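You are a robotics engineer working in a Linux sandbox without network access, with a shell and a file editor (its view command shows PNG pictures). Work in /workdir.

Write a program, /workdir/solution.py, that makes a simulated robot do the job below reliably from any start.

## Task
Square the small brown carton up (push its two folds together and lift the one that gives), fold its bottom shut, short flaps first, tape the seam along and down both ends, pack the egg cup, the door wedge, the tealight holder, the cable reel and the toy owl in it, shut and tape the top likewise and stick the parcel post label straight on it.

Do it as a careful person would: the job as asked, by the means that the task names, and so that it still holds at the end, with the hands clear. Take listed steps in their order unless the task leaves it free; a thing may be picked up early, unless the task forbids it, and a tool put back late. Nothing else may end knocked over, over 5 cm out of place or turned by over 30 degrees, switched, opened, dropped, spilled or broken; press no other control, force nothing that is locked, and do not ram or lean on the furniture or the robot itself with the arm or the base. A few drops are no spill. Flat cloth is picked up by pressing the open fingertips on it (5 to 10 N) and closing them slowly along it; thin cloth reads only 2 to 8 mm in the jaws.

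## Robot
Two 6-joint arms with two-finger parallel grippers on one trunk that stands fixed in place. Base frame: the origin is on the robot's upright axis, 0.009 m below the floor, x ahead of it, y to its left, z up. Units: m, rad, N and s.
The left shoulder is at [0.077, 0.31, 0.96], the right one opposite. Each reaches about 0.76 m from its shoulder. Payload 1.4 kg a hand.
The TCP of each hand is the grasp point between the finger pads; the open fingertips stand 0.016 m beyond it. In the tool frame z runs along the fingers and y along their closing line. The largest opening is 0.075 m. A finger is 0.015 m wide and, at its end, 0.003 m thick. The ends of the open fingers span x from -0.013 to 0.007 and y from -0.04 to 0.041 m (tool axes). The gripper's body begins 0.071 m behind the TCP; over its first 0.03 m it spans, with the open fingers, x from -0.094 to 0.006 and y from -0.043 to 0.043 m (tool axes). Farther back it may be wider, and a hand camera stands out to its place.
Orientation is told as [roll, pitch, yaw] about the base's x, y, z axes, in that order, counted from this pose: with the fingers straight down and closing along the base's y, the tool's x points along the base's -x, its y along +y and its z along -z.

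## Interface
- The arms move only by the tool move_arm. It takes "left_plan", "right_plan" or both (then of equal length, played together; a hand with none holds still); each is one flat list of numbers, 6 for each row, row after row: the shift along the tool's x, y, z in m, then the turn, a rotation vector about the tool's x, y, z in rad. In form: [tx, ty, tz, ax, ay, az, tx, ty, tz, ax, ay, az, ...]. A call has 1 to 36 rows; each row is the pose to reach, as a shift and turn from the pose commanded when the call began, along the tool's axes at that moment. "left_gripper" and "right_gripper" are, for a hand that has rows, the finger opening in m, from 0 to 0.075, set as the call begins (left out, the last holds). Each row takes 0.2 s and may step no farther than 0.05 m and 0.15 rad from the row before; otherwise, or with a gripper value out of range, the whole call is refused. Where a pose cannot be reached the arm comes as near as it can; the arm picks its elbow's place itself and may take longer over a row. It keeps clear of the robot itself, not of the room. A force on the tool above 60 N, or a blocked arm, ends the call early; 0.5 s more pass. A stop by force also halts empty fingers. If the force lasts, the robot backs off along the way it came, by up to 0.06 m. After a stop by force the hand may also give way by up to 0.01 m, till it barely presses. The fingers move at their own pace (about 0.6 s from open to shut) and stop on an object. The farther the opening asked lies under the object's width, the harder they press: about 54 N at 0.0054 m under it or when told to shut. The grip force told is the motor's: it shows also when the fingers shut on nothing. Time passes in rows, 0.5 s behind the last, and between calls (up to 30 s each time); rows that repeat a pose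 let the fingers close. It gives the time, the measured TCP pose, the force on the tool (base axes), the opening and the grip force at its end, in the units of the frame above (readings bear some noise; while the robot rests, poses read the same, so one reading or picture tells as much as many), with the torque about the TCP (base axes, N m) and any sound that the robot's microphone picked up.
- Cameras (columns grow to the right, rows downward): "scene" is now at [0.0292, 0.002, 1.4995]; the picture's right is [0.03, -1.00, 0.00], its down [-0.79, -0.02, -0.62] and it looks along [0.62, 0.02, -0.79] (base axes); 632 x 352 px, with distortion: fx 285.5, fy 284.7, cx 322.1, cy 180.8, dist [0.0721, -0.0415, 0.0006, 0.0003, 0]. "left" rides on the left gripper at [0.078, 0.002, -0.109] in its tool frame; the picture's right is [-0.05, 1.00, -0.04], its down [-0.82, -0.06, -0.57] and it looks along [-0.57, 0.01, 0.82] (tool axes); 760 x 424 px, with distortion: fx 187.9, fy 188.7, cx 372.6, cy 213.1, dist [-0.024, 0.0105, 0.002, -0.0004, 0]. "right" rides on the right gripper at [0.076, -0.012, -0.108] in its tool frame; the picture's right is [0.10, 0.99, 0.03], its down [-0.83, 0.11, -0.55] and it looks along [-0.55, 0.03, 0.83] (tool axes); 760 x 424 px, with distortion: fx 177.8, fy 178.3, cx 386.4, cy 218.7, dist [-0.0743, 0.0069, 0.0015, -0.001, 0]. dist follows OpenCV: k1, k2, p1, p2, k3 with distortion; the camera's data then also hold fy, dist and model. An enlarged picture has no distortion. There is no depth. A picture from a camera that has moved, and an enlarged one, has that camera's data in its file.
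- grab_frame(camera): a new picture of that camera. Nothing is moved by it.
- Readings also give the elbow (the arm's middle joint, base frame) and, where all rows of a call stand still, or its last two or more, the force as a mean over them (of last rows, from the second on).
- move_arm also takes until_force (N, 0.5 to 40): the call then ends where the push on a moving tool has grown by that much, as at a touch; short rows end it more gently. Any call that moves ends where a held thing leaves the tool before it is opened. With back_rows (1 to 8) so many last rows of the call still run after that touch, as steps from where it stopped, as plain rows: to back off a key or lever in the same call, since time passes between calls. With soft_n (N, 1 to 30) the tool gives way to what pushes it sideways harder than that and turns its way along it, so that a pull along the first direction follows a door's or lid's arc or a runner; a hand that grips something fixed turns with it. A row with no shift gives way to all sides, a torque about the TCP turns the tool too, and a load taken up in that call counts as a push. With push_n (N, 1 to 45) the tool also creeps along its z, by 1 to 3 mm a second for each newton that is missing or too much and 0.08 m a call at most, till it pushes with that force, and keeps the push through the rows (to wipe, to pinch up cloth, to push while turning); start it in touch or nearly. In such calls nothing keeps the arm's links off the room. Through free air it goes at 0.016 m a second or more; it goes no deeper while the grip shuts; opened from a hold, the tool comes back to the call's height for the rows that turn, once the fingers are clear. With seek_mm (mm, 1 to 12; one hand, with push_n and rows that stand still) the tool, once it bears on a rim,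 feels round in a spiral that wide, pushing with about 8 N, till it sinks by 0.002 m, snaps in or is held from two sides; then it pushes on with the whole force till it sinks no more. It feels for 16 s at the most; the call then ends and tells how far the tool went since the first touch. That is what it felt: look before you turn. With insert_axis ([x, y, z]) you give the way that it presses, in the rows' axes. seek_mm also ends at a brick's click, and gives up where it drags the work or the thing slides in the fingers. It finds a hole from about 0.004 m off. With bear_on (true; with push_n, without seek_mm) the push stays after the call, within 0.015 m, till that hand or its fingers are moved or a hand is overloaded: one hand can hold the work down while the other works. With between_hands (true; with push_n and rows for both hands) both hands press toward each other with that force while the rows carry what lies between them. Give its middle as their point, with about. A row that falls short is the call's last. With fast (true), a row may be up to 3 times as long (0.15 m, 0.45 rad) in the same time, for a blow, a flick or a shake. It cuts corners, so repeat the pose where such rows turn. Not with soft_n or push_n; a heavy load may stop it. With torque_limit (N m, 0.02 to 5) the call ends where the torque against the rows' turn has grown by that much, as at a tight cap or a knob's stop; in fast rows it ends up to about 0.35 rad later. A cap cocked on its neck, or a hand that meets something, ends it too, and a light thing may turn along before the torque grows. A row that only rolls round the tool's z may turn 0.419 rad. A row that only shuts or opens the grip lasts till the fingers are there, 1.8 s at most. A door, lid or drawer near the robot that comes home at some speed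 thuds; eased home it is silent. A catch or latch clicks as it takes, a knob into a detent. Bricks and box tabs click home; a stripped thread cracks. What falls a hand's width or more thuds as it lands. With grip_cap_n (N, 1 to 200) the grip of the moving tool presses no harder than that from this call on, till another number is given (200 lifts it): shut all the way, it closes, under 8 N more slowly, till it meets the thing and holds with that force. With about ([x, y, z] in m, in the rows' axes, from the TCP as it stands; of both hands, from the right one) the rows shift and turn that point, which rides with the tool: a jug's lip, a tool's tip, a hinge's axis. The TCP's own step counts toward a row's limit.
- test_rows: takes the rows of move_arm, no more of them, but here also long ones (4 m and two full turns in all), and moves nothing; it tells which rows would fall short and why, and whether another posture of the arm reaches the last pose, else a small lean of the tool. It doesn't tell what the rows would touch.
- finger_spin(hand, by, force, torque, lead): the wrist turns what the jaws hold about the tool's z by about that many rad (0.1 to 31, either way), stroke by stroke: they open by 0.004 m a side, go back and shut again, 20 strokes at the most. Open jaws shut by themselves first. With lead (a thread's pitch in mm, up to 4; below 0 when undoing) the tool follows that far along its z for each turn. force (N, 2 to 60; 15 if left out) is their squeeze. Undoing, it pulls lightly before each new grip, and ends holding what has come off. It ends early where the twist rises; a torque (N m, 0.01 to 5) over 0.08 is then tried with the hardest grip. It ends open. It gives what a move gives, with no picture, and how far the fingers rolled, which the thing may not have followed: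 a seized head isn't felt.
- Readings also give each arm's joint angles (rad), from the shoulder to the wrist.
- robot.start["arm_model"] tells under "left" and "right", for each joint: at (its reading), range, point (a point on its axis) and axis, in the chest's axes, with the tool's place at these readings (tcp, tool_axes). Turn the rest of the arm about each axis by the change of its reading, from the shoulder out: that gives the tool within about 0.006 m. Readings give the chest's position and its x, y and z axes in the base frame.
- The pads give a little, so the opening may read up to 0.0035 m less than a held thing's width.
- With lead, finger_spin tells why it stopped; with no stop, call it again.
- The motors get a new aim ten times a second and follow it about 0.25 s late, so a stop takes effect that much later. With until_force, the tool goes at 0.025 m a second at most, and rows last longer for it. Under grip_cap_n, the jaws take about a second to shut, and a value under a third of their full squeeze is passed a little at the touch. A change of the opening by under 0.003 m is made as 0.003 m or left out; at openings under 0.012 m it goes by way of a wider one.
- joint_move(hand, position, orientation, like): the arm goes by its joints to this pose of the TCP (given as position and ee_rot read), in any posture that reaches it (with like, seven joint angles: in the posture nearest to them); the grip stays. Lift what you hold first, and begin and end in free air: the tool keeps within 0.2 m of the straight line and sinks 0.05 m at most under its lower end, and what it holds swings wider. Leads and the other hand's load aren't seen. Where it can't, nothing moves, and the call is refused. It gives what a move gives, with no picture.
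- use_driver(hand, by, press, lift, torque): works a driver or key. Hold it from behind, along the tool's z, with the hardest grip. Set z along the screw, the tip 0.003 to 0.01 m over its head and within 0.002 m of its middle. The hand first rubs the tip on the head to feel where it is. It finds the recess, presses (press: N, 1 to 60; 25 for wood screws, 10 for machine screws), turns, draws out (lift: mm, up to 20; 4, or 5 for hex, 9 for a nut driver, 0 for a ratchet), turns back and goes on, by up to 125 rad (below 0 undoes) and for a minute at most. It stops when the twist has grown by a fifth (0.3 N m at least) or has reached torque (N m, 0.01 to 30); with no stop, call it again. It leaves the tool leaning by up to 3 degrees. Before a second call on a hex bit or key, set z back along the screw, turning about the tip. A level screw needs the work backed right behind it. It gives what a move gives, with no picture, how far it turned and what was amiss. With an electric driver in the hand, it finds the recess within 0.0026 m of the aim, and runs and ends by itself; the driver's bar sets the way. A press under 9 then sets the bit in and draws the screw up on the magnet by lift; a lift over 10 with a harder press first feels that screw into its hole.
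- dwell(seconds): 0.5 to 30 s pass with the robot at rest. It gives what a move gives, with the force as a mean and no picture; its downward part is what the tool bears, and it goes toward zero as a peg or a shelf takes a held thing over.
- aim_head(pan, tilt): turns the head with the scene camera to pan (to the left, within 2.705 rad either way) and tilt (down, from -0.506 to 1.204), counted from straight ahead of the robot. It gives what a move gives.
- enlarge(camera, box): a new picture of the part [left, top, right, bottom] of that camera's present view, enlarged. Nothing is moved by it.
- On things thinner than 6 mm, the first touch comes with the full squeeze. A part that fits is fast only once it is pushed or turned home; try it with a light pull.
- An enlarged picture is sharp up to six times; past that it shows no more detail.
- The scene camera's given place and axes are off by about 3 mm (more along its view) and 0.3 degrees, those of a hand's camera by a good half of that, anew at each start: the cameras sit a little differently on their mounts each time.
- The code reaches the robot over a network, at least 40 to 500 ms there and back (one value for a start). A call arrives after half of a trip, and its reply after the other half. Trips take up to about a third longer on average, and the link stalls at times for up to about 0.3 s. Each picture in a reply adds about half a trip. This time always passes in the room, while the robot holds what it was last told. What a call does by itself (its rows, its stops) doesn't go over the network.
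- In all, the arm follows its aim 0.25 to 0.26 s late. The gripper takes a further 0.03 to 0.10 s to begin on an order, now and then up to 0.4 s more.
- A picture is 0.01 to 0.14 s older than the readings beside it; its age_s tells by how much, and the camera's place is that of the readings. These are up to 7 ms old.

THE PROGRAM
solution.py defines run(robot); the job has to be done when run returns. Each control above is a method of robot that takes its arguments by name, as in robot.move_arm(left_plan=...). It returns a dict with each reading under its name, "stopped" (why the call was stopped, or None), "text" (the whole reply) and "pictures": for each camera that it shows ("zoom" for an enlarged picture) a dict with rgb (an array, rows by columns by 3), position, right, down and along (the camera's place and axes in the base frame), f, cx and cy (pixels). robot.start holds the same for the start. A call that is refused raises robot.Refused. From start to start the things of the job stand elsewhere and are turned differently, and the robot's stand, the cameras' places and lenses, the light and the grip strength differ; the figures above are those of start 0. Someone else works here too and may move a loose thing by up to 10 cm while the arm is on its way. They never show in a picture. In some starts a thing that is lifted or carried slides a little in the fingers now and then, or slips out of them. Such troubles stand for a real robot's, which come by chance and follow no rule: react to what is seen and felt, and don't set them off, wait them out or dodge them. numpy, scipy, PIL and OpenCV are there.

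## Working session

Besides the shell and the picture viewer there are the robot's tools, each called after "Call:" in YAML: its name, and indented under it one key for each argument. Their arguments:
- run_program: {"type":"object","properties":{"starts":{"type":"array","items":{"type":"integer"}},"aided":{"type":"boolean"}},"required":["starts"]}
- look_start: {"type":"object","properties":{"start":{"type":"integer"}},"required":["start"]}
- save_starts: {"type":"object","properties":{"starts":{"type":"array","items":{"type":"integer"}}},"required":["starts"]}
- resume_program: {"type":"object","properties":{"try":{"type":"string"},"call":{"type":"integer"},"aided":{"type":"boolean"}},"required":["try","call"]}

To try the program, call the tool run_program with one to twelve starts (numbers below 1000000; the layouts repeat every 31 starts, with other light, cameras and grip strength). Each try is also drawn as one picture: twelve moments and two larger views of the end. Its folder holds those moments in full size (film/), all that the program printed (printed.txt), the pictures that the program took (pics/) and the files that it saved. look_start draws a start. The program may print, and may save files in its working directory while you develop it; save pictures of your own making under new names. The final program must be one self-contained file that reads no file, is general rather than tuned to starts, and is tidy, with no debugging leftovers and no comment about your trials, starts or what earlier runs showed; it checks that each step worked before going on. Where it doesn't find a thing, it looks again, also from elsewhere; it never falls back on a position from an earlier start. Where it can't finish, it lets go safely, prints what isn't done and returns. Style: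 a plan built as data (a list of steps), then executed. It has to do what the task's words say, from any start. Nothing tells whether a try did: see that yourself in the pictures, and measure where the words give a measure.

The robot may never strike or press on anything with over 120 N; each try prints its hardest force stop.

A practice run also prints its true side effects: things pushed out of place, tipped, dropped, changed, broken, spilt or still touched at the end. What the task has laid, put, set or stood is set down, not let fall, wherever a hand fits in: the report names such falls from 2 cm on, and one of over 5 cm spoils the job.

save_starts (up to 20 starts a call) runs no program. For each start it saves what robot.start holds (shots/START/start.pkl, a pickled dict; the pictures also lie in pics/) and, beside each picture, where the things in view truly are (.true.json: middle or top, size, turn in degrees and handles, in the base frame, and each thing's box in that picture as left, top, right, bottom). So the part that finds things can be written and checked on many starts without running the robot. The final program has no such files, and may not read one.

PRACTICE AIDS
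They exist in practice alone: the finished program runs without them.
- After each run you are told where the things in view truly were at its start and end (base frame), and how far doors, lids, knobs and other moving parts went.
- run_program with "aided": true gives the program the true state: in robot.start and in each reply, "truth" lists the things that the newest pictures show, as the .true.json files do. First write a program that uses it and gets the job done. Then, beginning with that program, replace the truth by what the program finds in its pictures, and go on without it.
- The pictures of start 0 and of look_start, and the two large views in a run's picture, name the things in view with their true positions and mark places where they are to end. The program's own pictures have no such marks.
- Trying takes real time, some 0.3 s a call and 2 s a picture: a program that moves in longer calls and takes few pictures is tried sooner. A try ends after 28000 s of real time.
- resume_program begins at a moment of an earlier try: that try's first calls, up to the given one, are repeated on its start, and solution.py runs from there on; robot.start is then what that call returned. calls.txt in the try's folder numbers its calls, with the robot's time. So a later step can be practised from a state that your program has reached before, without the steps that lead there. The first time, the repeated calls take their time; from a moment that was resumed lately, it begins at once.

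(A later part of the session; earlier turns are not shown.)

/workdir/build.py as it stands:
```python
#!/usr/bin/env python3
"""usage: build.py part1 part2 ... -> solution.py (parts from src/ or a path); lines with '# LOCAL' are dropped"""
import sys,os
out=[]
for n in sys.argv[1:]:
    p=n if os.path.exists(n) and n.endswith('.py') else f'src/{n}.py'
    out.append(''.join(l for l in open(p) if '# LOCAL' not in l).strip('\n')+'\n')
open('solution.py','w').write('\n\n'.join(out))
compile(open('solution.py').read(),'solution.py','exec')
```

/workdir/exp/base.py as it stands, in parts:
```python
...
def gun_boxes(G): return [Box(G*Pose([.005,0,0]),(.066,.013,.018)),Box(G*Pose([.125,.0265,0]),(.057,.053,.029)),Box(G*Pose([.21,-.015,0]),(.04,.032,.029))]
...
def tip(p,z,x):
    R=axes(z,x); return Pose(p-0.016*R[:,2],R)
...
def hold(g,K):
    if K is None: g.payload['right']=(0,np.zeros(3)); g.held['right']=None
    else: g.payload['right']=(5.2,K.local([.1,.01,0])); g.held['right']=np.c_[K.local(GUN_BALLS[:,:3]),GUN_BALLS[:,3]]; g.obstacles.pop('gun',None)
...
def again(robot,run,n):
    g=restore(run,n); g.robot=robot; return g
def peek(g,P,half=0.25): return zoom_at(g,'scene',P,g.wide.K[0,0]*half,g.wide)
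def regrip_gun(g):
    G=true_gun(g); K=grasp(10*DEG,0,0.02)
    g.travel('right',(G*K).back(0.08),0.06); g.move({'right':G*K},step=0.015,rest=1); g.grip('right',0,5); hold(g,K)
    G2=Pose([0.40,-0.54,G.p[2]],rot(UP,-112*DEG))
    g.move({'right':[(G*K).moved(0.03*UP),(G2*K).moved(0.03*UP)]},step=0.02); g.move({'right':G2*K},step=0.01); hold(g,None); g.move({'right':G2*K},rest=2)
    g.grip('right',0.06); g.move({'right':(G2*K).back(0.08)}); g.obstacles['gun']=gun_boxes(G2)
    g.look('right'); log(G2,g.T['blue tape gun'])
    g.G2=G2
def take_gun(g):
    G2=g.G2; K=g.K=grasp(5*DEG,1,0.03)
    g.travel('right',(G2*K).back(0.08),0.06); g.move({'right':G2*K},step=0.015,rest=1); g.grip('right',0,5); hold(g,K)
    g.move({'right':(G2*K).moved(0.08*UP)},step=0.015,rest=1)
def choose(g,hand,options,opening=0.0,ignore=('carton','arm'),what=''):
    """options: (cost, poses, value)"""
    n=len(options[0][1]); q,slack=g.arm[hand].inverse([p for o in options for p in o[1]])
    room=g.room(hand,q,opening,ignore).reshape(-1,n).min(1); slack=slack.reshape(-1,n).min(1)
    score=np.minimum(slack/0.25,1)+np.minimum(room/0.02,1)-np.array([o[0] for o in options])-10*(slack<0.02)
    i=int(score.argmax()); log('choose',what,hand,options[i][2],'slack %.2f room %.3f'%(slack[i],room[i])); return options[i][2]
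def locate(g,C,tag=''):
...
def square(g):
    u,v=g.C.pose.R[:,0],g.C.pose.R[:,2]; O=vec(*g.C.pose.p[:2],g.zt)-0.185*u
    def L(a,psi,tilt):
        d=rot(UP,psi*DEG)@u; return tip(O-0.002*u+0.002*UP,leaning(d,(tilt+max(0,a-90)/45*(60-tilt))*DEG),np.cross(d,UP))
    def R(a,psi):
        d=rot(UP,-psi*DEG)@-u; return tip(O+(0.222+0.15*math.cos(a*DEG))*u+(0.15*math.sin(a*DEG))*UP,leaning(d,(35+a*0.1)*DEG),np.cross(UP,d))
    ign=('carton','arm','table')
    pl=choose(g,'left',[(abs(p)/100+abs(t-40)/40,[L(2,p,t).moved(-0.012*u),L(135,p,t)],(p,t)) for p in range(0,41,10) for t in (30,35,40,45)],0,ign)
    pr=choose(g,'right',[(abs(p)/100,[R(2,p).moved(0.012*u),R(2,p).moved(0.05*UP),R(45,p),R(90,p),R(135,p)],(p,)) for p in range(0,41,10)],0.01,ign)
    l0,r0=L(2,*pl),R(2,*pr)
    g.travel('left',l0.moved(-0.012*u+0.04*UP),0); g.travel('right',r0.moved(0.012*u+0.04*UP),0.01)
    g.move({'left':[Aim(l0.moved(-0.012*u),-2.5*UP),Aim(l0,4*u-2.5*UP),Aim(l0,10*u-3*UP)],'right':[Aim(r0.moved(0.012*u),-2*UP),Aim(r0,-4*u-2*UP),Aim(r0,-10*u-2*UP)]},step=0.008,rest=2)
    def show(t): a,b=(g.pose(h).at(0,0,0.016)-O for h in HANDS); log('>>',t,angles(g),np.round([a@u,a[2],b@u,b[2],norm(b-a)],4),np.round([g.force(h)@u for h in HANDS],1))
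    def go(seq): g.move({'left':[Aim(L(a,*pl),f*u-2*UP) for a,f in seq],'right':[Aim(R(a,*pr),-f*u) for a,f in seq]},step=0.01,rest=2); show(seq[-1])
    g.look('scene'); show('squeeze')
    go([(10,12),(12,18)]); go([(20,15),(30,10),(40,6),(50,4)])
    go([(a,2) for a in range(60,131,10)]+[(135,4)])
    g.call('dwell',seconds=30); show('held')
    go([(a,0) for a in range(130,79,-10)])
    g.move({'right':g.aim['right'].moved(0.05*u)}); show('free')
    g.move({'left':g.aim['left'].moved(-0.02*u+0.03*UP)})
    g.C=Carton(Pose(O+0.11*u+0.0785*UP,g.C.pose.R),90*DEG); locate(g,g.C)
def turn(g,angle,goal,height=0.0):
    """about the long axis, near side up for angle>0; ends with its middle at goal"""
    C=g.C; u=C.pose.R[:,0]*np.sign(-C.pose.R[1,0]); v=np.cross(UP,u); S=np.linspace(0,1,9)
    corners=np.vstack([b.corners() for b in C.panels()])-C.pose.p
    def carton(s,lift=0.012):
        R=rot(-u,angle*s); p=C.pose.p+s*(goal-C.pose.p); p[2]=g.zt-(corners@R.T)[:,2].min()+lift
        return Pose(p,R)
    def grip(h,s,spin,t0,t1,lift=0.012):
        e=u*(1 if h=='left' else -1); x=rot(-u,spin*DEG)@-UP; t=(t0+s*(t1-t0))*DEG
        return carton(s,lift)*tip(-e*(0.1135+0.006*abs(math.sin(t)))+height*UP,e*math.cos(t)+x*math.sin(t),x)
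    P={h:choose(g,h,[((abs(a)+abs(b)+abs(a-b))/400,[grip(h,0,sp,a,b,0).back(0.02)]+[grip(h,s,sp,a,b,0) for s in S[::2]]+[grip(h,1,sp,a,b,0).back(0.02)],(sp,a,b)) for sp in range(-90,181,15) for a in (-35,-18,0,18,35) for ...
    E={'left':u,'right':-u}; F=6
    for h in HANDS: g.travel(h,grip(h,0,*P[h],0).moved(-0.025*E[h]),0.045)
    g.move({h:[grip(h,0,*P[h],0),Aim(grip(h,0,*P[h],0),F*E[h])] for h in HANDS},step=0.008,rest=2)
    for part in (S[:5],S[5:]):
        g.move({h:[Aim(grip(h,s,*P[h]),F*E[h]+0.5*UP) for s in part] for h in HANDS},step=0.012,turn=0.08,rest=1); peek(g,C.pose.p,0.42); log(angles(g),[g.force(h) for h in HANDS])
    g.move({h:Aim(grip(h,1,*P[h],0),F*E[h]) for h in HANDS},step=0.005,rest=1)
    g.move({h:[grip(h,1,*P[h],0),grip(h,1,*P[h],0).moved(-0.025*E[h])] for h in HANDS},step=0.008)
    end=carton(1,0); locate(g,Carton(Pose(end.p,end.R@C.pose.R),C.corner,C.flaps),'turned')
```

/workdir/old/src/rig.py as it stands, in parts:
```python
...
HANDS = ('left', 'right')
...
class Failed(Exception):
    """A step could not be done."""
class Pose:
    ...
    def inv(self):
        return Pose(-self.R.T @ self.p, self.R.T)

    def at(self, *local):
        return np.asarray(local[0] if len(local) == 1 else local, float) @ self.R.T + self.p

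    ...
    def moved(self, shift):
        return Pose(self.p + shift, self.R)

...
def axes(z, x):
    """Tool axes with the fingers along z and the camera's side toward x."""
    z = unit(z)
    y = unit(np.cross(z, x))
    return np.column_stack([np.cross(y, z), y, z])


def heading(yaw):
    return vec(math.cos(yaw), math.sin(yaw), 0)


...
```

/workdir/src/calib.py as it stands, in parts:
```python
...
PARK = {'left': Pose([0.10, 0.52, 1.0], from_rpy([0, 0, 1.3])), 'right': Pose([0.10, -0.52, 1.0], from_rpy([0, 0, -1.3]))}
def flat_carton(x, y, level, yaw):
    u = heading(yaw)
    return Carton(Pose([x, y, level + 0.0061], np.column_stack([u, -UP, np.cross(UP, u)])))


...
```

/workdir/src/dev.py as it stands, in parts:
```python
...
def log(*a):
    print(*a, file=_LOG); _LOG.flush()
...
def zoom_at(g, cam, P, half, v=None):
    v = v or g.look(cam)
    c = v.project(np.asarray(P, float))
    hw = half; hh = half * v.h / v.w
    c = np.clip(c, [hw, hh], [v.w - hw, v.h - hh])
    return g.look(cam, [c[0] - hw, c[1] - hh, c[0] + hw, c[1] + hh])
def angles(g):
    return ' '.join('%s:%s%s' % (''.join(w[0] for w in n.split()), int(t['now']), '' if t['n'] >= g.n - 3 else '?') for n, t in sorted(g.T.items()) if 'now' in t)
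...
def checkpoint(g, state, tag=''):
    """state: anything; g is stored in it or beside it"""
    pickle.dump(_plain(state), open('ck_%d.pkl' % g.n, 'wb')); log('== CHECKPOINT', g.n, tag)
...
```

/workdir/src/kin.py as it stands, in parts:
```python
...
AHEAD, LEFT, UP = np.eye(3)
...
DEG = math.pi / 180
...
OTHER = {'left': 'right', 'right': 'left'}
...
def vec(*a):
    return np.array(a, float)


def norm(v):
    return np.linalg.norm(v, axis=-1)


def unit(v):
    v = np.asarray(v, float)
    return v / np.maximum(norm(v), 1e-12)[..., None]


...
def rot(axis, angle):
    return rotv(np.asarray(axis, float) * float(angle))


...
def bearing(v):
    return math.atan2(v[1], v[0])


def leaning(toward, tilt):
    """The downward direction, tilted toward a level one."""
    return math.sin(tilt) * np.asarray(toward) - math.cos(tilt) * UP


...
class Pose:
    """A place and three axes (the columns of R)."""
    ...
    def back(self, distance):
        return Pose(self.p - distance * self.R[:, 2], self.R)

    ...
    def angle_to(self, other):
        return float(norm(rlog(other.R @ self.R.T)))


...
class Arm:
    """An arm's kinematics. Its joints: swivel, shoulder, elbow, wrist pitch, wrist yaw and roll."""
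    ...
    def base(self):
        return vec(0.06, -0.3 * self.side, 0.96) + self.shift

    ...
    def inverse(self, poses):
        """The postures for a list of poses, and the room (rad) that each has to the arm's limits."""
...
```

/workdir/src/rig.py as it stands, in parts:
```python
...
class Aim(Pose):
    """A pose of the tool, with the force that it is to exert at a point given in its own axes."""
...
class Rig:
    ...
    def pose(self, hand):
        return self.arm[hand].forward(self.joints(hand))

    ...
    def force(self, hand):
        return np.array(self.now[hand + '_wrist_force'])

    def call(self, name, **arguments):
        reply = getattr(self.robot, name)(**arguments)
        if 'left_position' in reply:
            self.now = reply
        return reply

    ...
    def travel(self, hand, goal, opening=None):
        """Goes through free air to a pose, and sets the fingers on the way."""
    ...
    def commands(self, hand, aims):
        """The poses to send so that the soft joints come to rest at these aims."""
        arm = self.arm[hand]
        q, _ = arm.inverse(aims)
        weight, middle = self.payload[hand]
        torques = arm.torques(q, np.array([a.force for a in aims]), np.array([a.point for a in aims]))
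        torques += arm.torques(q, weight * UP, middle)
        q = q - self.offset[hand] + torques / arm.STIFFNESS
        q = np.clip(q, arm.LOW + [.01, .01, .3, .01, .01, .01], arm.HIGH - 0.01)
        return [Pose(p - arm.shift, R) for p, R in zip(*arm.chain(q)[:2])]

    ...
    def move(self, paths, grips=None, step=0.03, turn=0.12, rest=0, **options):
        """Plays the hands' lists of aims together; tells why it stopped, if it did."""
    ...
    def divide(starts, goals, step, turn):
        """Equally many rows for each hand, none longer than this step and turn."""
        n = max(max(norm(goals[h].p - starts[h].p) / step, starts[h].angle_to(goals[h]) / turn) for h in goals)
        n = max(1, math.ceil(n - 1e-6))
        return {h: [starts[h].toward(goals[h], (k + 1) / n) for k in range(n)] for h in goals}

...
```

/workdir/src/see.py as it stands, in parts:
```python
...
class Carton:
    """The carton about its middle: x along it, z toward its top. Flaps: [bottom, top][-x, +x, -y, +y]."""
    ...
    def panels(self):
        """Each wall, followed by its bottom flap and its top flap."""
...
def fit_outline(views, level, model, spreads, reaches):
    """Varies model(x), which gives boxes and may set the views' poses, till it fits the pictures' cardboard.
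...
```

Call:
resume_program:
  try: "017_start6"
  call: 52
  aided: true

```text
start 6: the program ran to its end; ended at 200 s after 22 calls; force stops 0; side effects: none; picture: runs/019_start6/film.png
truly, at the start (base frame, m): small brown carton middle [0.425, -0.142, 0.747], turned -108.0 degrees; egg cup middle [0.553, 0.073, 0.771], turned -117.0 degrees; small brown carton inside top [0.382, -0.128, 0.823], turned -108.0 degrees; door wedge middle [0.495, 0.215, 0.765], turned -164.0 degrees; tealight holder middle [0.479, 0.135, 0.765], turned 154.0 degrees; cable reel middle [0.552, 0.139, 0.762], turned 97.0 degrees; toy owl middle [0.485, 0.058, 0.77], turned -80.0 degrees; parcel post label middle [0.663, -0.077, 0.82], turned -96.0 degrees; small brown carton left bottom flap middle [0.354, -0.083, 0.753], turned to 0.0 degrees (shut 90.0, open 0.0); small brown carton front bottom flap middle [0.34, -0.115, 0.747], turned to 0.0 degrees (shut 90.0, open 0.0); small brown carton left wall middle [0.435, -0.108, 0.753], turned to 2.0 degrees (shut 90.0, open 0.0); small brown carton back bottom flap middle [0.295, -0.258, 0.756], turned to 0.0 degrees (shut 90.0, open 0.0); small brown carton back wall middle [0.379, -0.285, 0.756], turned to 178.0 degrees (shut 90.0, open 0.0); small brown carton right bottom flap middle [0.288, -0.292, 0.749], turned to -0.0 degrees (shut 90.0, open 0.0); small brown carton left top flap middle [0.516, -0.134, 0.753], turned to 0.0 degrees (shut 90.0, open 0.0); small brown carton front top flap middle [0.509, -0.168, 0.747], turned to 0.0 degrees (shut 90.0, open 0.0)
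truly, at the end (base frame, m): small brown carton middle [0.435, -0.114, 0.747], turned -110.0 degrees; egg cup middle [0.542, 0.084, 0.771], turned -123.0 degrees; small brown carton inside top [0.394, -0.098, 0.823], turned -110.0 degrees; door wedge middle [0.495, 0.215, 0.765], turned -164.0 degrees; tealight holder middle [0.479, 0.135, 0.765], turned 154.0 degrees; cable reel middle [0.552, 0.14, 0.762], turned 97.0 degrees; toy owl middle [0.499, 0.082, 0.77], turned -73.0 degrees; parcel post label middle [0.663, -0.077, 0.82], turned -96.0 degrees; small brown carton back wall middle [0.385, -0.255, 0.756], turned to 178.0 degrees (shut 90.0, open 0.0); small brown carton left wall middle [0.447, -0.08, 0.753], turned to 2.0 degrees (shut 90.0, open 0.0); small brown carton back top flap middle [0.468, -0.285, 0.756], turned to 0.0 degrees (shut 90.0, open 0.0); small brown carton left top flap middle [0.527, -0.109, 0.753], turned to 0.0 degrees (shut 90.0, open 0.0); small brown carton right bottom flap middle [0.293, -0.259, 0.749], turned to -0.0 degrees (shut 90.0, open 0.0); small brown carton left bottom flap middle [0.367, -0.052, 0.753], turned to 0.0 degrees (shut 90.0, open 0.0); small brown carton back bottom flap middle [0.301, -0.225, 0.756], turned to 0.0 degrees (shut 90.0, open 0.0); small brown carton front top flap middle [0.519, -0.144, 0.747], turned to 0.0 degrees (shut 90.0, open 0.0)
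truly, parts that move: small brown carton left bottom flap turns from 90 (shut) to 0 (open) degrees: 0 at the start, 0 to 0 on the way, 0 at the end; small brown carton front bottom flap turns from 90 (shut) to 0 (open) degrees: 0 at the start, 0 to 0 on the way, 0 at the end; small brown carton left wall turns from 90 (shut) to 0 (open) degrees: 2 at the start, 2 to 2 on the way, 2 at the end; small brown carton back bottom flap turns from 90 (shut) to 0 (open) degrees: 0 at the start, 0 to 0 on the way, 0 at the end; small brown carton back wall turns from 90 (shut) to 0 (open) degrees: 178 at the start, 178 to 178 on the way, 178 at the end; small brown carton right bottom flap turns from 90 (shut) to 0 (open) degrees: -0 at the start, -0 to -0 on the way, -0 at the end; small brown carton left top flap turns from 90 (shut) to 0 (open) degrees: 0 at the start, 0 to 0 on the way, 0 at the end; small brown carton front top flap turns from 90 (shut) to 0 (open) degrees: 0 at the start, 0 to 0 on the way, 0 at the end
```

```bash
cd /workdir; ./lg; ./zs - 2 640
```

```text
runs/019_start6
choose  left (10, 40) slack 0.29 room -0.045
choose  right (20,) slack 0.76 room 0.028
>> squeeze bbf:0 btf:0 bw:178 fbf:0 ftf:0 lbf:0 ltf:0 lw:2 rbf:0 rtf:0? rw:2? [0.0378 0.0126 0.3397 0.0149 0.302 ] [ 0.  -0.5]
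>> (12, 18) bbf:0 btf:0 bw:178 fbf:0 ftf:0 lbf:0 ltf:0 lw:2 rbf:0 rtf:0? rw:2? [0.0767 0.0325 0.3073 0.0614 0.2324] [0.2 1.3]
>> (50, 4) bbf:0 btf:0? bw:178 fbf:0 ftf:0 lbf:0 ltf:0 lw:2 rbf:0 rtf:0? rw:2? [0.0251 0.0107 0.3051 0.1183 0.3   ] [0.8 1.2]
>> (135, 4) bbf:0 btf:0 bw:178 fbf:0 ftf:0 lbf:0 ltf:0 lw:2 rbf:0 rtf:0? rw:2? [0.0166 0.0302 0.1062 0.1187 0.1261] [-0.4  0.2]
>> held bbf:0 btf:0 bw:178 fbf:0 ftf:0 lbf:0 ltf:0 lw:2 rbf:0 rtf:0? rw:2? [0.0167 0.0294 0.1062 0.1187 0.1265] [0.8 0.5]
>> (80, 0) bbf:0 btf:0 bw:178 fbf:0 ftf:0 lbf:0 ltf:0 lw:2 rbf:0 rtf:0? rw:2? [0.0003 0.009  0.2477 0.1472 0.2834] [-0.1  0.1]
>> free bbf:0 btf:0 bw:178 fbf:0 ftf:0 lbf:0 ltf:0 lw:2 rbf:0 rtf:0? rw:2? [0.0003 0.009  0.2979 0.1474 0.3281] [-0.5 -0.9]
locate  [ 0.4337 -0.1334  0.8229] yaw -108.7 corner 77.7 [-2.  0.  0.  0.  1.  0.  0. -1.] 0.28 | front [ 0.4388 -0.1182  0.7479] [0.435, -0.114, 0.747] -110.0 bbf:0 btf:0? bw:178 fbf:0 ftf:0 lbf:0 ltf:0 lw:2 rbf:0 rtf:0? rw:2?
== CHECKPOINT 64 squared
choose  left (90, -18, -18) slack 0.21 room -0.031
choose  right (120, -35, -35) slack 0.13 room 0.013
bbf:0 btf:0 bw:178 fbf:0 ftf:0? lbf:0 ltf:0 lw:2 rbf:0 rtf:0? rw:2? [array([ 0.4,  0.3, -0.6]), array([-1.3,  1.6,  1.2])]
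bbf:0 btf:0 bw:178 fbf:0 ftf:0 lbf:0 ltf:0 lw:2 rbf:0 rtf:0? rw:2? [array([ 3.3,  0.3, -0.6]), array([-1. ,  0.7, -0.5])]
locate turned [ 0.3872 -0.1552  0.8716] yaw -109.0 corner 79.5 [ 4.  2.  0.  0.  1.  0.  0. -4.] 0.10 | front [ 0.3203 -0.1178  0.8716] [0.435, -0.114, 0.747] -110.0 bbf:0 btf:0 bw:178 fbf:0? ftf:0 lbf:0 ltf:0 lw:2 rbf:0 rtf:0? rw:2?
== CHECKPOINT 74 turned
4
```

View /workdir/tmp/a.png

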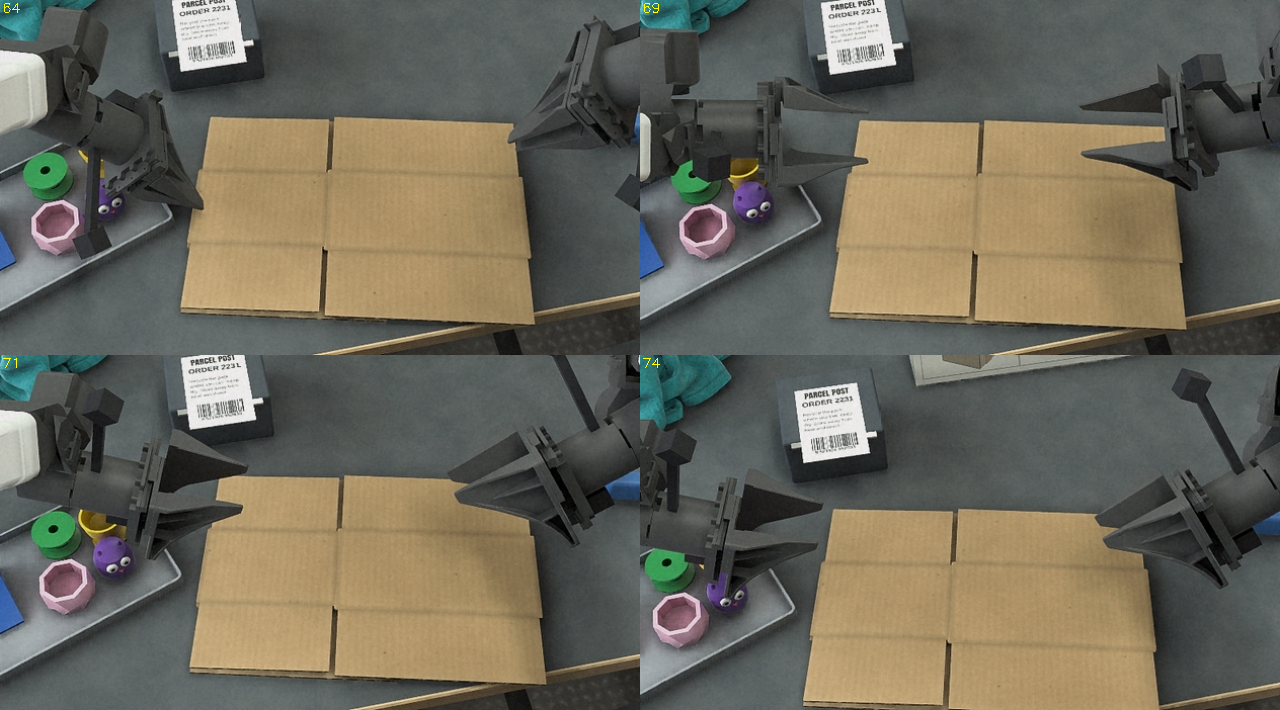

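```bash
cd /workdir && python3 - <<'E'
s=open('exp/base.py').read()
a=s.index("    g.move({'left':[Aim(l0.moved(-0.012*u),-2.5*UP)"); b=s.index("    def show(t): a,b")
s=s[:a]+'''    g.move({'left':[l0.moved(-0.012*u),Aim(l0.moved(-0.012*u),-2.5*UP),Aim(l0.moved(0.01*u),-2.5*UP)],'right':[r0.moved(0.012*u),Aim(r0.moved(0.012*u),-2*UP),Aim(r0.moved(-0.012*u),-2*UP)]},step=0.008,rest=1)
    g.move({'left':Aim(l0,6*u-9*UP),'right':Aim(r0,-7*u-3*UP)},step=0.008,rest=2)
'''+s[b:]
s=s.replace("Aim(L(a,*pl),f*u-2*UP)","Aim(L(a,*pl),0.8*f*u-(9 if a<60 else 4)*UP)")
s=s.replace("go([(10,12),(12,18)]); go([(20,15),(30,10),(40,6),(50,4)])","go([(6,10),(10,13),(12,17)]); go([(20,13),(30,9),(40,6),(50,4)])\n    if g.T['left wall']['now']<20: raise Failed('flat')")
s+='''
def slide(g,goal):
    C=g.C.pose; d=unit((C.p-g.arm['right'].base)*[1,1,0]); v=C.R[:,2]
    a=tip(C.p+0.005*UP,leaning(v,20*DEG),-v); b=goal.pose*C.inv()*a
    g.travel('right',a.moved(0.04*UP),0.075); g.move({'right':[a,Aim(a,-6*UP)]},step=0.01,rest=1)
    g.move({'right':Aim(b,-6*UP)},step=0.012,turn=0.05,rest=1); g.move({'right':[b,b.moved(0.05*UP)]},step=0.015)
    g.travel('right',PARK['right'])
    x0=np.r_[goal.pose.p[:2],g.zt,bearing(goal.pose.R[:,0])]; v=peek(g,goal.pose.p,0.4)
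    x,s=fit_outline([v],g.zt,lambda x:flat_carton(*(x0+x)).panels(),vec(.02,.02,1e-6,.1),(0.06,0.02,0.008,0.004))
    g.C=flat_carton(*(x0+x)); log('slid',x,s,g.C.panels()[9].pose.p,g.T['carton']['centre'])
    g.bias=vec(*g.T['carton']['centre'])-g.C.panels()[9].pose.p; g.C.pose=g.C.pose.moved(g.bias)
'''
s=s.replace("def peek(g,P,half=0.25): return zoom_at(g,'scene',P,g.wide.K[0,0]*half,g.wide)","def peek(g,P,half=0.25):\n    v=zoom_at(g,'scene',P,g.wide.K[0,0]*half,g.wide); v.pose=v.pose.moved(getattr(g,'bias',0)); return v")
open('exp/base.py','w').write(s)
s=open('src/rig.py').read()
s=s.replace('''        n = max(max(norm(goals[h].p - starts[h].p) / step, starts[h].angle_to(goals[h]) / turn) for h in goals)
''','''        n = max(max(norm(goals[h].p - starts[h].p) / step, starts[h].angle_to(goals[h]) / turn,
                    norm(Aim(goals[h]).force - Aim(starts[h]).force) / 2.5) for h in goals)
''')
open('src/rig.py','w').write(s)
E
cat > exp/e7.py <<'E'
def run(robot):
    g=again(robot,'017',52)
    slide(g,flat_carton(0.42,-0.27,g.zt,-85*DEG)); checkpoint(g,g,'slid')
    square(g); checkpoint(g,g,'squared')
    turn(g,90*DEG,g.C.pose.p+vec(0,-0.03,0)); checkpoint(g,g,'turned')
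E
./build.py kin rig see calib dev exp/base.py exp/e7.py
```

```text
(no output)
```

```bash
cd /workdir && python3 - <<'E'
s=open('exp/base.py').read()
s=s.replace("G2=Pose([0.40,-0.54,G.p[2]],rot(UP,-112*DEG))","G2=Pose([0.37,-0.60,G.p[2]],rot(UP,-116*DEG))")
open('exp/base.py','w').write(s)
s=open('exp/e7.py').read()
s=s.replace("    slide(g","""    take_gun(g); G2=g.G2=Pose([0.36,-0.62,g.G2.p[2]],rot(UP,-116*DEG)); K=g.K
    g.move({'right':(G2*K).moved(0.03*UP)}); g.move({'right':G2*K},step=0.01); hold(g,None); g.move({'right':G2*K},rest=2)
    g.grip('right',0.06); g.move({'right':(G2*K).back(0.08)}); g.obstacles['gun']=gun_boxes(G2)
    slide(g""")
open('exp/e7.py','w').write(s)
E
./build.py kin rig see calib dev exp/base.py exp/e7.py
```

```text
(no output)
```

Call:
resume_program:
  try: "017_start6"
  call: 52
  aided: true

```text
start 6: the program ran to its end; ended at 241 s after 38 calls; force stops 0; side effects: order box back is still touched; picture: runs/020_start6/film.png
truly, at the start (base frame, m): small brown carton middle [0.425, -0.142, 0.747], turned -108.0 degrees; egg cup middle [0.553, 0.073, 0.771], turned -117.0 degrees; small brown carton inside top [0.382, -0.128, 0.823], turned -108.0 degrees; door wedge middle [0.495, 0.215, 0.765], turned -164.0 degrees; tealight holder middle [0.479, 0.135, 0.765], turned 154.0 degrees; cable reel middle [0.552, 0.139, 0.762], turned 97.0 degrees; toy owl middle [0.485, 0.058, 0.77], turned -80.0 degrees; parcel post label middle [0.663, -0.077, 0.82], turned -96.0 degrees; small brown carton left bottom flap middle [0.354, -0.083, 0.753], turned to 0.0 degrees (shut 90.0, open 0.0); small brown carton front bottom flap middle [0.34, -0.115, 0.747], turned to 0.0 degrees (shut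 90.0, open 0.0); small brown carton left wall middle [0.435, -0.108, 0.753], turned to 2.0 degrees (shut 90.0, open 0.0); small brown carton back bottom flap middle [0.295, -0.258, 0.756], turned to 0.0 degrees (shut 90.0, open 0.0); small brown carton back wall middle [0.379, -0.285, 0.756], turned to 178.0 degrees (shut 90.0, open 0.0); small brown carton right bottom flap middle [0.288, -0.292, 0.749], turned to -0.0 degrees (shut 90.0, open 0.0); small brown carton left top flap middle [0.516, -0.134, 0.753], turned to 0.0 degrees (shut 90.0, open 0.0); small brown carton front top flap middle [0.509, -0.168, 0.747], turned to 0.0 degrees (shut 90.0, open 0.0)
truly, at the end (base frame, m): small brown carton middle [0.415, -0.104, 0.747], turned -81.0 degrees; egg cup middle [0.553, 0.074, 0.771], turned -118.0 degrees; door wedge middle [0.496, 0.216, 0.765], turned -164.0 degrees; cable reel middle [0.553, 0.14, 0.762], turned 97.0 degrees; toy owl middle [0.486, 0.06, 0.77], turned -80.0 degrees; parcel post label middle [0.663, -0.077, 0.82], turned -96.0 degrees; small brown carton left wall middle [0.406, -0.04, 0.808], turned to 51.2 degrees (shut 90.0, open 0.0); small brown carton back wall middle [0.429, -0.197, 0.867], turned to 128.8 degrees (shut 90.0, open 0.0); small brown carton left top flap middle [0.49, -0.028, 0.808], turned to 0.0 degrees (shut 90.0, open 0.0); small brown carton left bottom flap middle [0.322, -0.053, 0.808], turned to 1.3 degrees (shut 90.0, open 0.0); small brown carton back top flap middle [0.517, -0.184, 0.867], turned to 0.1 degrees (shut 90.0, open 0.0); small brown carton back bottom flap middle [0.341, -0.21, 0.867], turned to 0.0 degrees (shut 90.0, open 0.0); small brown carton front bottom flap middle [0.327, -0.117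, 0.747], turned to 0.8 degrees (shut 90.0, open 0.0); small brown carton right top flap middle [0.523, -0.248, 0.806], turned to -0.0 degrees (shut 90.0, open 0.0); small brown carton right wall middle [0.439, -0.261, 0.806], turned to 51.2 degrees (shut 90.0, open 0.0); small brown carton right bottom flap middle [0.355, -0.273, 0.806], turned to 0.0 degrees (shut 90.0, open 0.0)
truly, parts that move: small brown carton left bottom flap turns from 90 (shut) to 0 (open) degrees: 0 at the start, 0 to 1.4 on the way, 1.3 at the end; small brown carton front bottom flap turns from 90 (shut) to 0 (open) degrees: 0 at the start, 0 to 0.8 on the way, 0.8 at the end; small brown carton left wall turns from 90 (shut) to 0 (open) degrees: 2 at the start, 2 to 135 on the way, 51.2 at the end; small brown carton back bottom flap turns from 90 (shut) to 0 (open) degrees: 0 at the start, 0 to 0 on the way, 0 at the end; small brown carton back wall turns from 90 (shut) to 0 (open) degrees: 178 at the start, 45 to 178 on the way, 128.8 at the end; small brown carton right bottom flap turns from 90 (shut) to 0 (open) degrees: -0 at the start, -0 to -0 on the way, 0 at the end; small brown carton left top flap turns from 90 (shut) to 0 (open) degrees: 0 at the start, 0 to 0 on the way, 0 at the end; small brown carton front top flap turns from 90 (shut) to 0 (open) degrees: 0 at the start, 0 to 0.8 on the way, 0.7 at the end
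```

```bash
cd /workdir; ./lg; ./zs - 3 500
```

```text
runs/020_start6
slid [ 0.0003  0.0106  0.     -0.1275] 0.7802197802197802 [ 0.4233 -0.1845  0.747 ] [0.418, -0.186, 0.747]
== CHECKPOINT 67 slid
choose  left (40, 40) slack 0.59 room -0.005
choose  right (10,) slack 0.22 room 0.018
>> squeeze bbf:0 btf:0 bw:178 fbf:0 ftf:0 lbf:0 ltf:0 lw:2 rbf:0? rtf:0? rw:2? [-0.006  -0.0001  0.3741  0.0055  0.3801] [-6.6  7.1]
>> (12, 17) bbf:0 btf:0 bw:169 fbf:0 ftf:0 lbf:0 ltf:0 lw:10 rbf:0? rtf:0? rw:2? [-0.0058  0.002   0.3649  0.0292  0.3718] [-15.9  17. ]
>> (50, 4) bbf:0 btf:0 bw:130 fbf:0 ftf:0 lbf:0 ltf:0 lw:49 rbf:0? rtf:0? rw:2? [-0.0096 -0.0008  0.319   0.1139  0.3481] [-5.5  6.2]
>> (135, 4) bbf:0 btf:0 bw:45 fbf:0 ftf:0 lbf:1 ltf:0 lw:135 rbf:0? rtf:0? rw:2? [-0.0085  0.0019  0.129   0.1203  0.1821] [-8.3 10.9]
>> held bbf:0 btf:0 bw:45 fbf:0 ftf:0 lbf:1 ltf:0 lw:135 rbf:0? rtf:0? rw:2? [-0.0085  0.0021  0.1283  0.1203  0.1814] [-9.1 10.3]
>> (80, 0) bbf:0 btf:0 bw:93 fbf:0 ftf:0 lbf:1 ltf:0 lw:87 rbf:0? rtf:0? rw:2? [-0.0092  0.0008  0.2427  0.1543  0.2951] [-3.7 -2.2]
>> free bbf:0 btf:0 bw:98 fbf:0 ftf:0 lbf:1 ltf:0 lw:81 rbf:0? rtf:0? rw:2? [-0.0092  0.0008  0.2954  0.1512  0.3398] [-5.  -1.7]
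locate  [ 0.4305 -0.2057  0.8231] yaw -85.1 corner 81.6 [ 1.  1.  0.  1. -0.  1. -0.  0.] 0.92 | front [ 0.4297 -0.1948  0.7472] [0.431, -0.195, 0.747] -85.0 bbf:0 btf:0 bw:98 fbf:0 ftf:0 lbf:1 ltf:0 lw:81 rbf:0 rtf:0 rw:81
== CHECKPOINT 80 squared
choose  left (-60, 35, 0) slack 0.27 room 0.021
choose  right (105, -35, -35) slack -0.69 room 0.021
bbf:0 btf:0 bw:106 fbf:0 ftf:0? lbf:1 ltf:0 lw:73 rbf:0 rtf:0 rw:73 [array([-0.8, -0.3,  0.2]), array([-1.5,  0.4, -0.1])]
bbf:0 btf:0 bw:109 fbf:0 ftf:0 lbf:1 ltf:0 lw:70 rbf:0 rtf:0 rw:70 [array([-0.5,  0.3,  2.2]), array([ 2.4, -1.2,  0.3])]
locate turned [ 0.4341 -0.2279  0.8716] yaw -81.5 corner 89.5 [ 1.  1.  0.  1. -1.  1. -0.  0.] 0.23 | front [ 0.3581 -0.2386  0.8715] [0.415, -0.104, 0.747] -81.0 bbf:0 btf:0 bw:128 fbf:0 ftf:0 lbf:1 ltf:0 lw:51 rbf:0 rtf:0 rw:70?
== CHECKPOINT 90 turned
5
```

View /workdir/tmp/a.png

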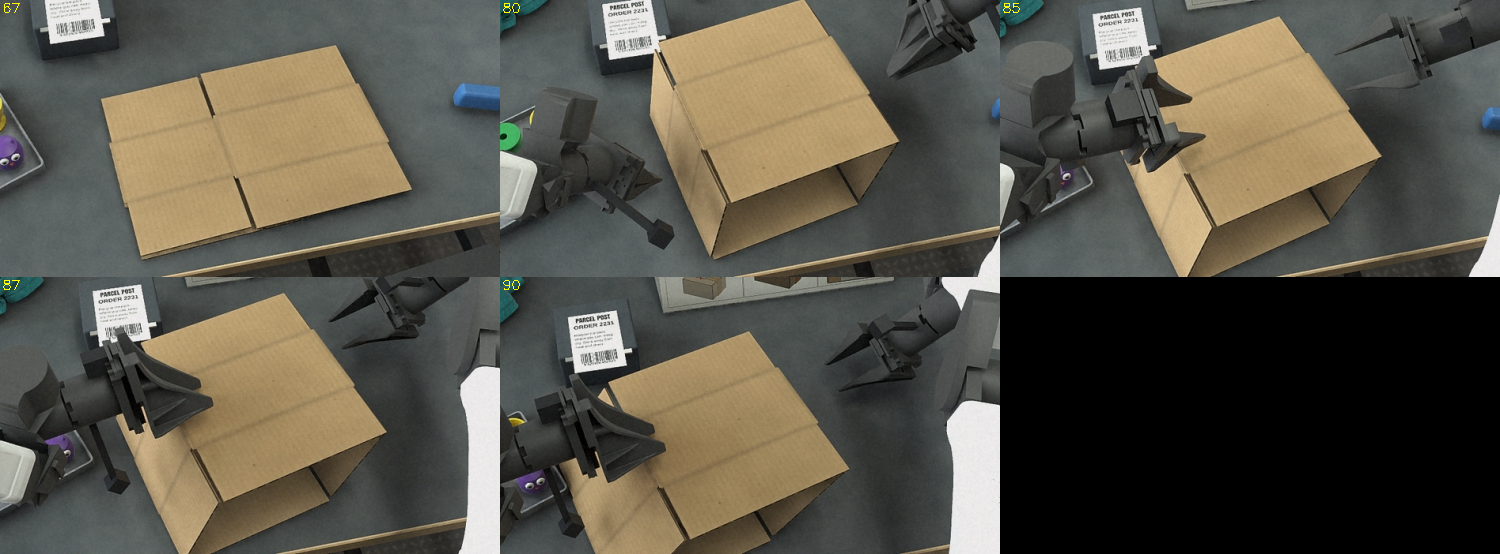

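```bash
cd /workdir
python3 - <<'E'
s=open('src/rig.py').read()
s=s.replace('''        q, _ = arm.inverse(aims)
''','''        q, slack = arm.inverse(aims)
        if slack.min() < -0.05:
            raise Failed('the %s arm cannot reach there' % hand)
''')
open('src/rig.py','w').write(s)
s=open('exp/base.py').read()
a=s.index("def turn("); b=s.index("def slide(")
s=s[:a]+'''def turn(g,angle,goal,driver='left',height=0.0,yaw=0.0,F=5):
    """about the long axis, near side up for angle>0; ends with its middle at goal"""
    C=g.C; u=C.pose.R[:,0]*np.sign(-C.pose.R[1,0]); v=np.cross(UP,u); S=np.linspace(0,1,9 if abs(angle)<2 else 17)
    corners=np.vstack([b.corners() for b in C.panels()])-C.pose.p; E={'left':u,'right':-u}
    def carton(s,lift=0.012):
        R=rot(UP,yaw*s)@rot(-u,angle*s); p=C.pose.p+s*(goal-C.pose.p); p[2]=g.zt-(corners@R.T)[:,2].min()+lift
        return Pose(p,R)
    def drive(s,lift,spin,t0,t1):
        e=E[driver]; x=rot(-u,spin*DEG)@-UP; t=(t0+s*(t1-t0))*DEG
        return carton(s,lift)*tip(-e*(0.1135+0.006*abs(math.sin(t)))+height*UP,e*math.cos(t)+x*math.sin(t),x)
    def pivot(s,lift,az,tilt,roll):
        e=E[OTHER[driver]]; z=leaning(heading(az*DEG+yaw*s),tilt*DEG); R=axes(z,rot(z,roll*DEG)@-UP)
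        en=rot(UP,yaw*s)@e
        return tip(carton(s,lift).at(-e*0.1135+height*UP)-R[:,0]*0.005*np.sign(R[:,0]@en)-R[:,1]*0.002*np.sign(R[:,1]@en),z,R[:,0])
    def keys(f,h,*a): return [f(0,0,*a).moved(-0.025*E[h])]+[f(s,0,*a) for s in S[::2]]+[f(1,0,*a).moved(-0.025*E[h])]
    pd=choose(g,driver,[((abs(a)+abs(b)+abs(a-b))/400,keys(drive,driver,sp,a,b),(sp,a,b)) for sp in range(-180,180,15) for a in (-35,-18,0,18,35) for b in (-35,-18,0,18,35)],0.045)
    o=OTHER[driver]; opts=[]; B=np.vstack([Arm.FINGER[2:],Arm.FINGER[2:]*[1,-1,1,1],Arm.HAND])
    for a in itertools.product(range(-150,151,15),(40,55,70,85),range(-90,91,30)):
        P=pivot(0,0,*a)
        if ((P.at(B[:,:3])-C.pose.p)@E[o]+B[:,3]).max()<-0.1135: opts.append((1-P.R[:,2]@E[o],keys(pivot,o,*a),a))
    pp=choose(g,o,opts)
    grip=lambda h,s,lift=0.012: drive(s,lift,*pd) if h==driver else pivot(s,lift,*pp)
    e=lambda h,s: rot(UP,yaw*s)@E[h]
    for h in HANDS: g.travel(h,grip(h,0,0).moved(-0.025*E[h]),0.045*(h==driver))
    g.move({h:[grip(h,0,0).moved(0.003*E[h]),Aim(grip(h,0,0),F*E[h])] for h in HANDS},step=0.008,rest=2)
    for part in (S[:len(S)//2+1],S[len(S)//2+1:]):
        g.move({h:[Aim(grip(h,s),F*e(h,s)+0.5*UP) for s in part] for h in HANDS},step=0.012,turn=0.08,rest=1); peek(g,C.pose.p,0.42); log(angles(g),[g.force(h) for h in HANDS],g.T['carton']['tilt'])
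    g.move({h:Aim(grip(h,1,0),F*e(h,1)) for h in HANDS},step=0.005,rest=1)
    g.move({h:[grip(h,1,0),grip(h,1,0).moved(-0.025*e(h,1))] for h in HANDS},step=0.008)
    end=carton(1,0); locate(g,Carton(Pose(end.p,end.R@C.pose.R),C.corner,C.flaps),'turned')

'''+s[b:]
a=s.index("    go([(a,2) for a in range(60,131,10)]"); b=s.index("    g.move({'left':g.aim['left'].moved(-0.02*u+0.03*UP)})")
s=s[:a]+'''    go([(a,2) for a in range(60,81,10)])
    for T in (1,30,60):
        go([(a,1) for a in range(80,131,10)]+[(135,1.5)])
        for _ in range(max(1,T//30)): g.call('dwell',seconds=min(T,30))
        go([(a,0) for a in range(130,89,-10)])
        P=g.aim['right']; g.move({'right':P.moved(0.07*u)},rest=3); show('free')
'''+s[b:]
s=s.replace("tip(O-0.002*u+0.002*UP,","tip(O-(0.003+0.007*math.sin(psi*DEG))*u+0.002*UP,").replace("(0.222+0.15*math.cos(a*DEG))*u+(0.15*math.sin(a*DEG))*UP","(0.223+0.15*math.cos(a*DEG)+a*0.00005)*u+(0.15*math.sin(a*DEG)+max(0,a-60)*0.00012)*UP")
open('exp/base.py','w').write(s)
E
cat > exp/e7.py <<'E'
def run(robot):
    g=again(robot,'020',67)
    square(g); checkpoint(g,g,'squared')
    turn(g,90*DEG,g.C.pose.p+vec(0,0.0,0),height=0.02); checkpoint(g,g,'turned')
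E
./build.py kin rig see calib dev exp/base.py exp/e7.py
```

```text
(no output)
```

Call:
resume_program:
  try: "020_start6"
  call: 67
  aided: true

```text
start 6: the program ran to its end; ended at 327 s after 33 calls; force stops 0; side effects: order box left top is still touched; picture: runs/021_start6/film.png
truly, at the start (base frame, m): small brown carton middle [0.425, -0.142, 0.747], turned -108.0 degrees; egg cup middle [0.553, 0.073, 0.771], turned -117.0 degrees; small brown carton inside top [0.382, -0.128, 0.823], turned -108.0 degrees; door wedge middle [0.495, 0.215, 0.765], turned -164.0 degrees; tealight holder middle [0.479, 0.135, 0.765], turned 154.0 degrees; cable reel middle [0.552, 0.139, 0.762], turned 97.0 degrees; toy owl middle [0.485, 0.058, 0.77], turned -80.0 degrees; parcel post label middle [0.663, -0.077, 0.82], turned -96.0 degrees; small brown carton left bottom flap middle [0.354, -0.083, 0.753], turned to 0.0 degrees (shut 90.0, open 0.0); small brown carton front bottom flap middle [0.34, -0.115, 0.747], turned to 0.0 degrees (shut 90.0, open 0.0); small brown carton left wall middle [0.435, -0.108, 0.753], turned to 2.0 degrees (shut 90.0, open 0.0); small brown carton back bottom flap middle [0.295, -0.258, 0.756], turned to 0.0 degrees (shut 90.0, open 0.0); small brown carton back wall middle [0.379, -0.285, 0.756], turned to 178.0 degrees (shut 90.0, open 0.0); small brown carton right bottom flap middle [0.288, -0.292, 0.749], turned to -0.0 degrees (shut 90.0, open 0.0); small brown carton left top flap middle [0.516, -0.134, 0.753], turned to 0.0 degrees (shut 90.0, open 0.0); small brown carton front top flap middle [0.509, -0.168, 0.747], turned to 0.0 degrees (shut 90.0, open 0.0)
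truly, at the end (base frame, m): small brown carton middle [0.408, -0.11, 0.747], turned -79.0 degrees; egg cup middle [0.555, 0.074, 0.771], turned -117.0 degrees; door wedge middle [0.497, 0.215, 0.765], turned -164.0 degrees; tealight holder middle [0.481, 0.135, 0.765], turned 155.0 degrees; cable reel middle [0.554, 0.14, 0.762], turned 97.0 degrees; toy owl middle [0.488, 0.059, 0.77], turned -80.0 degrees; parcel post label middle [0.663, -0.077, 0.82], turned -96.0 degrees; small brown carton left wall middle [0.395, -0.037, 0.815], turned to 60.6 degrees (shut 90.0, open 0.0); small brown carton left top flap middle [0.478, -0.021, 0.815], turned to 0.4 degrees (shut 90.0, open 0.0); small brown carton right wall middle [0.437, -0.256, 0.813], turned to 60.6 degrees (shut 90.0, open 0.0); small brown carton right bottom flap middle [0.353, -0.272, 0.813], turned to 0.0 degrees (shut 90.0, open 0.0); small brown carton right top flap middle [0.52, -0.24, 0.813], turned to 0.0 degrees (shut 90.0, open 0.0); small brown carton back wall middle [0.423, -0.182, 0.881], turned to 119.4 degrees (shut 90.0, open 0.0); small brown carton back top flap middle [0.51, -0.165, 0.881], turned to 0.1 degrees (shut 90.0, open 0.0); small brown carton left bottom flap middle [0.311, -0.053, 0.815], turned to 1.3 degrees (shut 90.0, open 0.0); small brown carton front top flap middle [0.496, -0.093, 0.747], turned to 0.2 degrees (shut 90.0, open 0.0)
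truly, parts that move: small brown carton left bottom flap turns from 90 (shut) to 0 (open) degrees: 0 at the start, 0 to 1.4 on the way, 1.3 at the end; small brown carton front bottom flap turns from 90 (shut) to 0 (open) degrees: 0 at the start, 0 to 0.1 on the way, 0.1 at the end; small brown carton left wall turns from 90 (shut) to 0 (open) degrees: 2 at the start, 2 to 135 on the way, 60.6 at the end; small brown carton back bottom flap turns from 90 (shut) to 0 (open) degrees: 0 at the start, 0 to 0.1 on the way, 0.1 at the end; small brown carton back wall turns from 90 (shut) to 0 (open) degrees: 178 at the start, 45 to 178 on the way, 119.4 at the end; small brown carton right bottom flap turns from 90 (shut) to 0 (open) degrees: -0 at the start, -0 to -0 on the way, 0 at the end; small brown carton left top flap turns from 90 (shut) to 0 (open) degrees: 0 at the start, 0 to 0.4 on the way, 0.4 at the end; small brown carton front top flap turns from 90 (shut) to 0 (open) degrees: 0 at the start, 0 to 0.2 on the way, 0.2 at the end
```

```bash
cd /workdir; ./lg | sed 's/ [a-z][a-z]f:-\?[01]?\?//g'; ./zs - 2 600
```

```text
runs/021_start6
choose  left (40, 40) slack 0.59 room -0.007
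choose  right (10,) slack 0.21 room 0.017
>> squeeze bw:178 lw:2 rw:2? [-0.0083  0.0007  0.3726  0.0052  0.381 ] [-5.7  5.1]
>> (12, 17) bw:168 lw:11 rw:2? [-0.0079  0.0017  0.3635  0.032   0.3726] [-14.3  16. ]
>> (50, 4) bw:134 lw:45 rw:2? [-0.0118 -0.0001  0.3222  0.1123  0.3525] [-4.7  4.4]
>> (80, 2) bw:102 lw:77 rw:2? [-0.0111  0.0006  0.2543  0.1476  0.3034] [-3.1  3.1]
>> (135, 1.5) bw:45 lw:135 rw:2? [-0.0117  0.0021  0.1306  0.1174  0.1832] [-3.5  5. ]
>> (90, 0) bw:90 lw:90 rw:2? [-0.012   0.0005  0.2241  0.156   0.2827] [-3.9 -0.4]
>> free bw:95 lw:84 rw:2? [-0.012   0.0005  0.2978  0.1559  0.3466] [-2.8 -0.3]
>> (135, 1.5) bw:45 lw:135 rw:2? [-0.0113  0.0018  0.1311  0.1189  0.1845] [-2.9  4.3]
>> (90, 0) bw:87 lw:92 rw:2? [-0.0117  0.0004  0.2247  0.1569  0.2836] [-4. -1.]
>> free bw:87 lw:92 rw:2? [-0.0115  0.0002  0.2952  0.1558  0.3439] [-3.2 -1. ]
>> (135, 1.5) bw:45 lw:135 rw:2? [-0.0111  0.0014  0.1322  0.1178  0.1847] [-3.3  4.6]
>> (90, 0) bw:87 lw:92 rw:2? [-0.0114  0.0005  0.2245  0.1552  0.2821] [-2.9 -0.2]
>> free bw:87 lw:92 rw:2? [-0.0116  0.0004  0.2959  0.1569  0.3451] [-2.8  0.1]
locate  [ 0.4267 -0.1882  0.8239] yaw -85.5 corner 92.6 [ 1.  1. -0.  1. -0.  1. -1.  0.] 0.91 | front [ 0.427  -0.1917  0.7472] [0.428, -0.192, 0.747] -85.0 bw:87 lw:92 rw:92
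== CHECKPOINT 90 squared
choose  left (-60, 35, 35) slack 0.34 room 0.030
choose  right (60, 70, 0) slack 0.31 room 0.033
bbf:0 bw:103 lw:76 rw:76 [array([-1.1,  0.4, -0.6]), array([-0.1, -0.1, -2. ])] 0
bbf:0 bw:106 lw:74 rw:74 [array([-3.3,  1.1,  1.5]), array([ 0.3, -0.1,  2.1])] 0
locate turned [ 0.4312 -0.2023  0.8718] yaw -79.2 corner 102.0 [ 1.  1. -0.  1.  2.  1. -1. -1.] 0.22 | front [ 0.3603 -0.2317  0.8718] [0.408, -0.11, 0.747] -79.0 bw:119 lw:60 rw:60
== CHECKPOINT 100 turned
4
```

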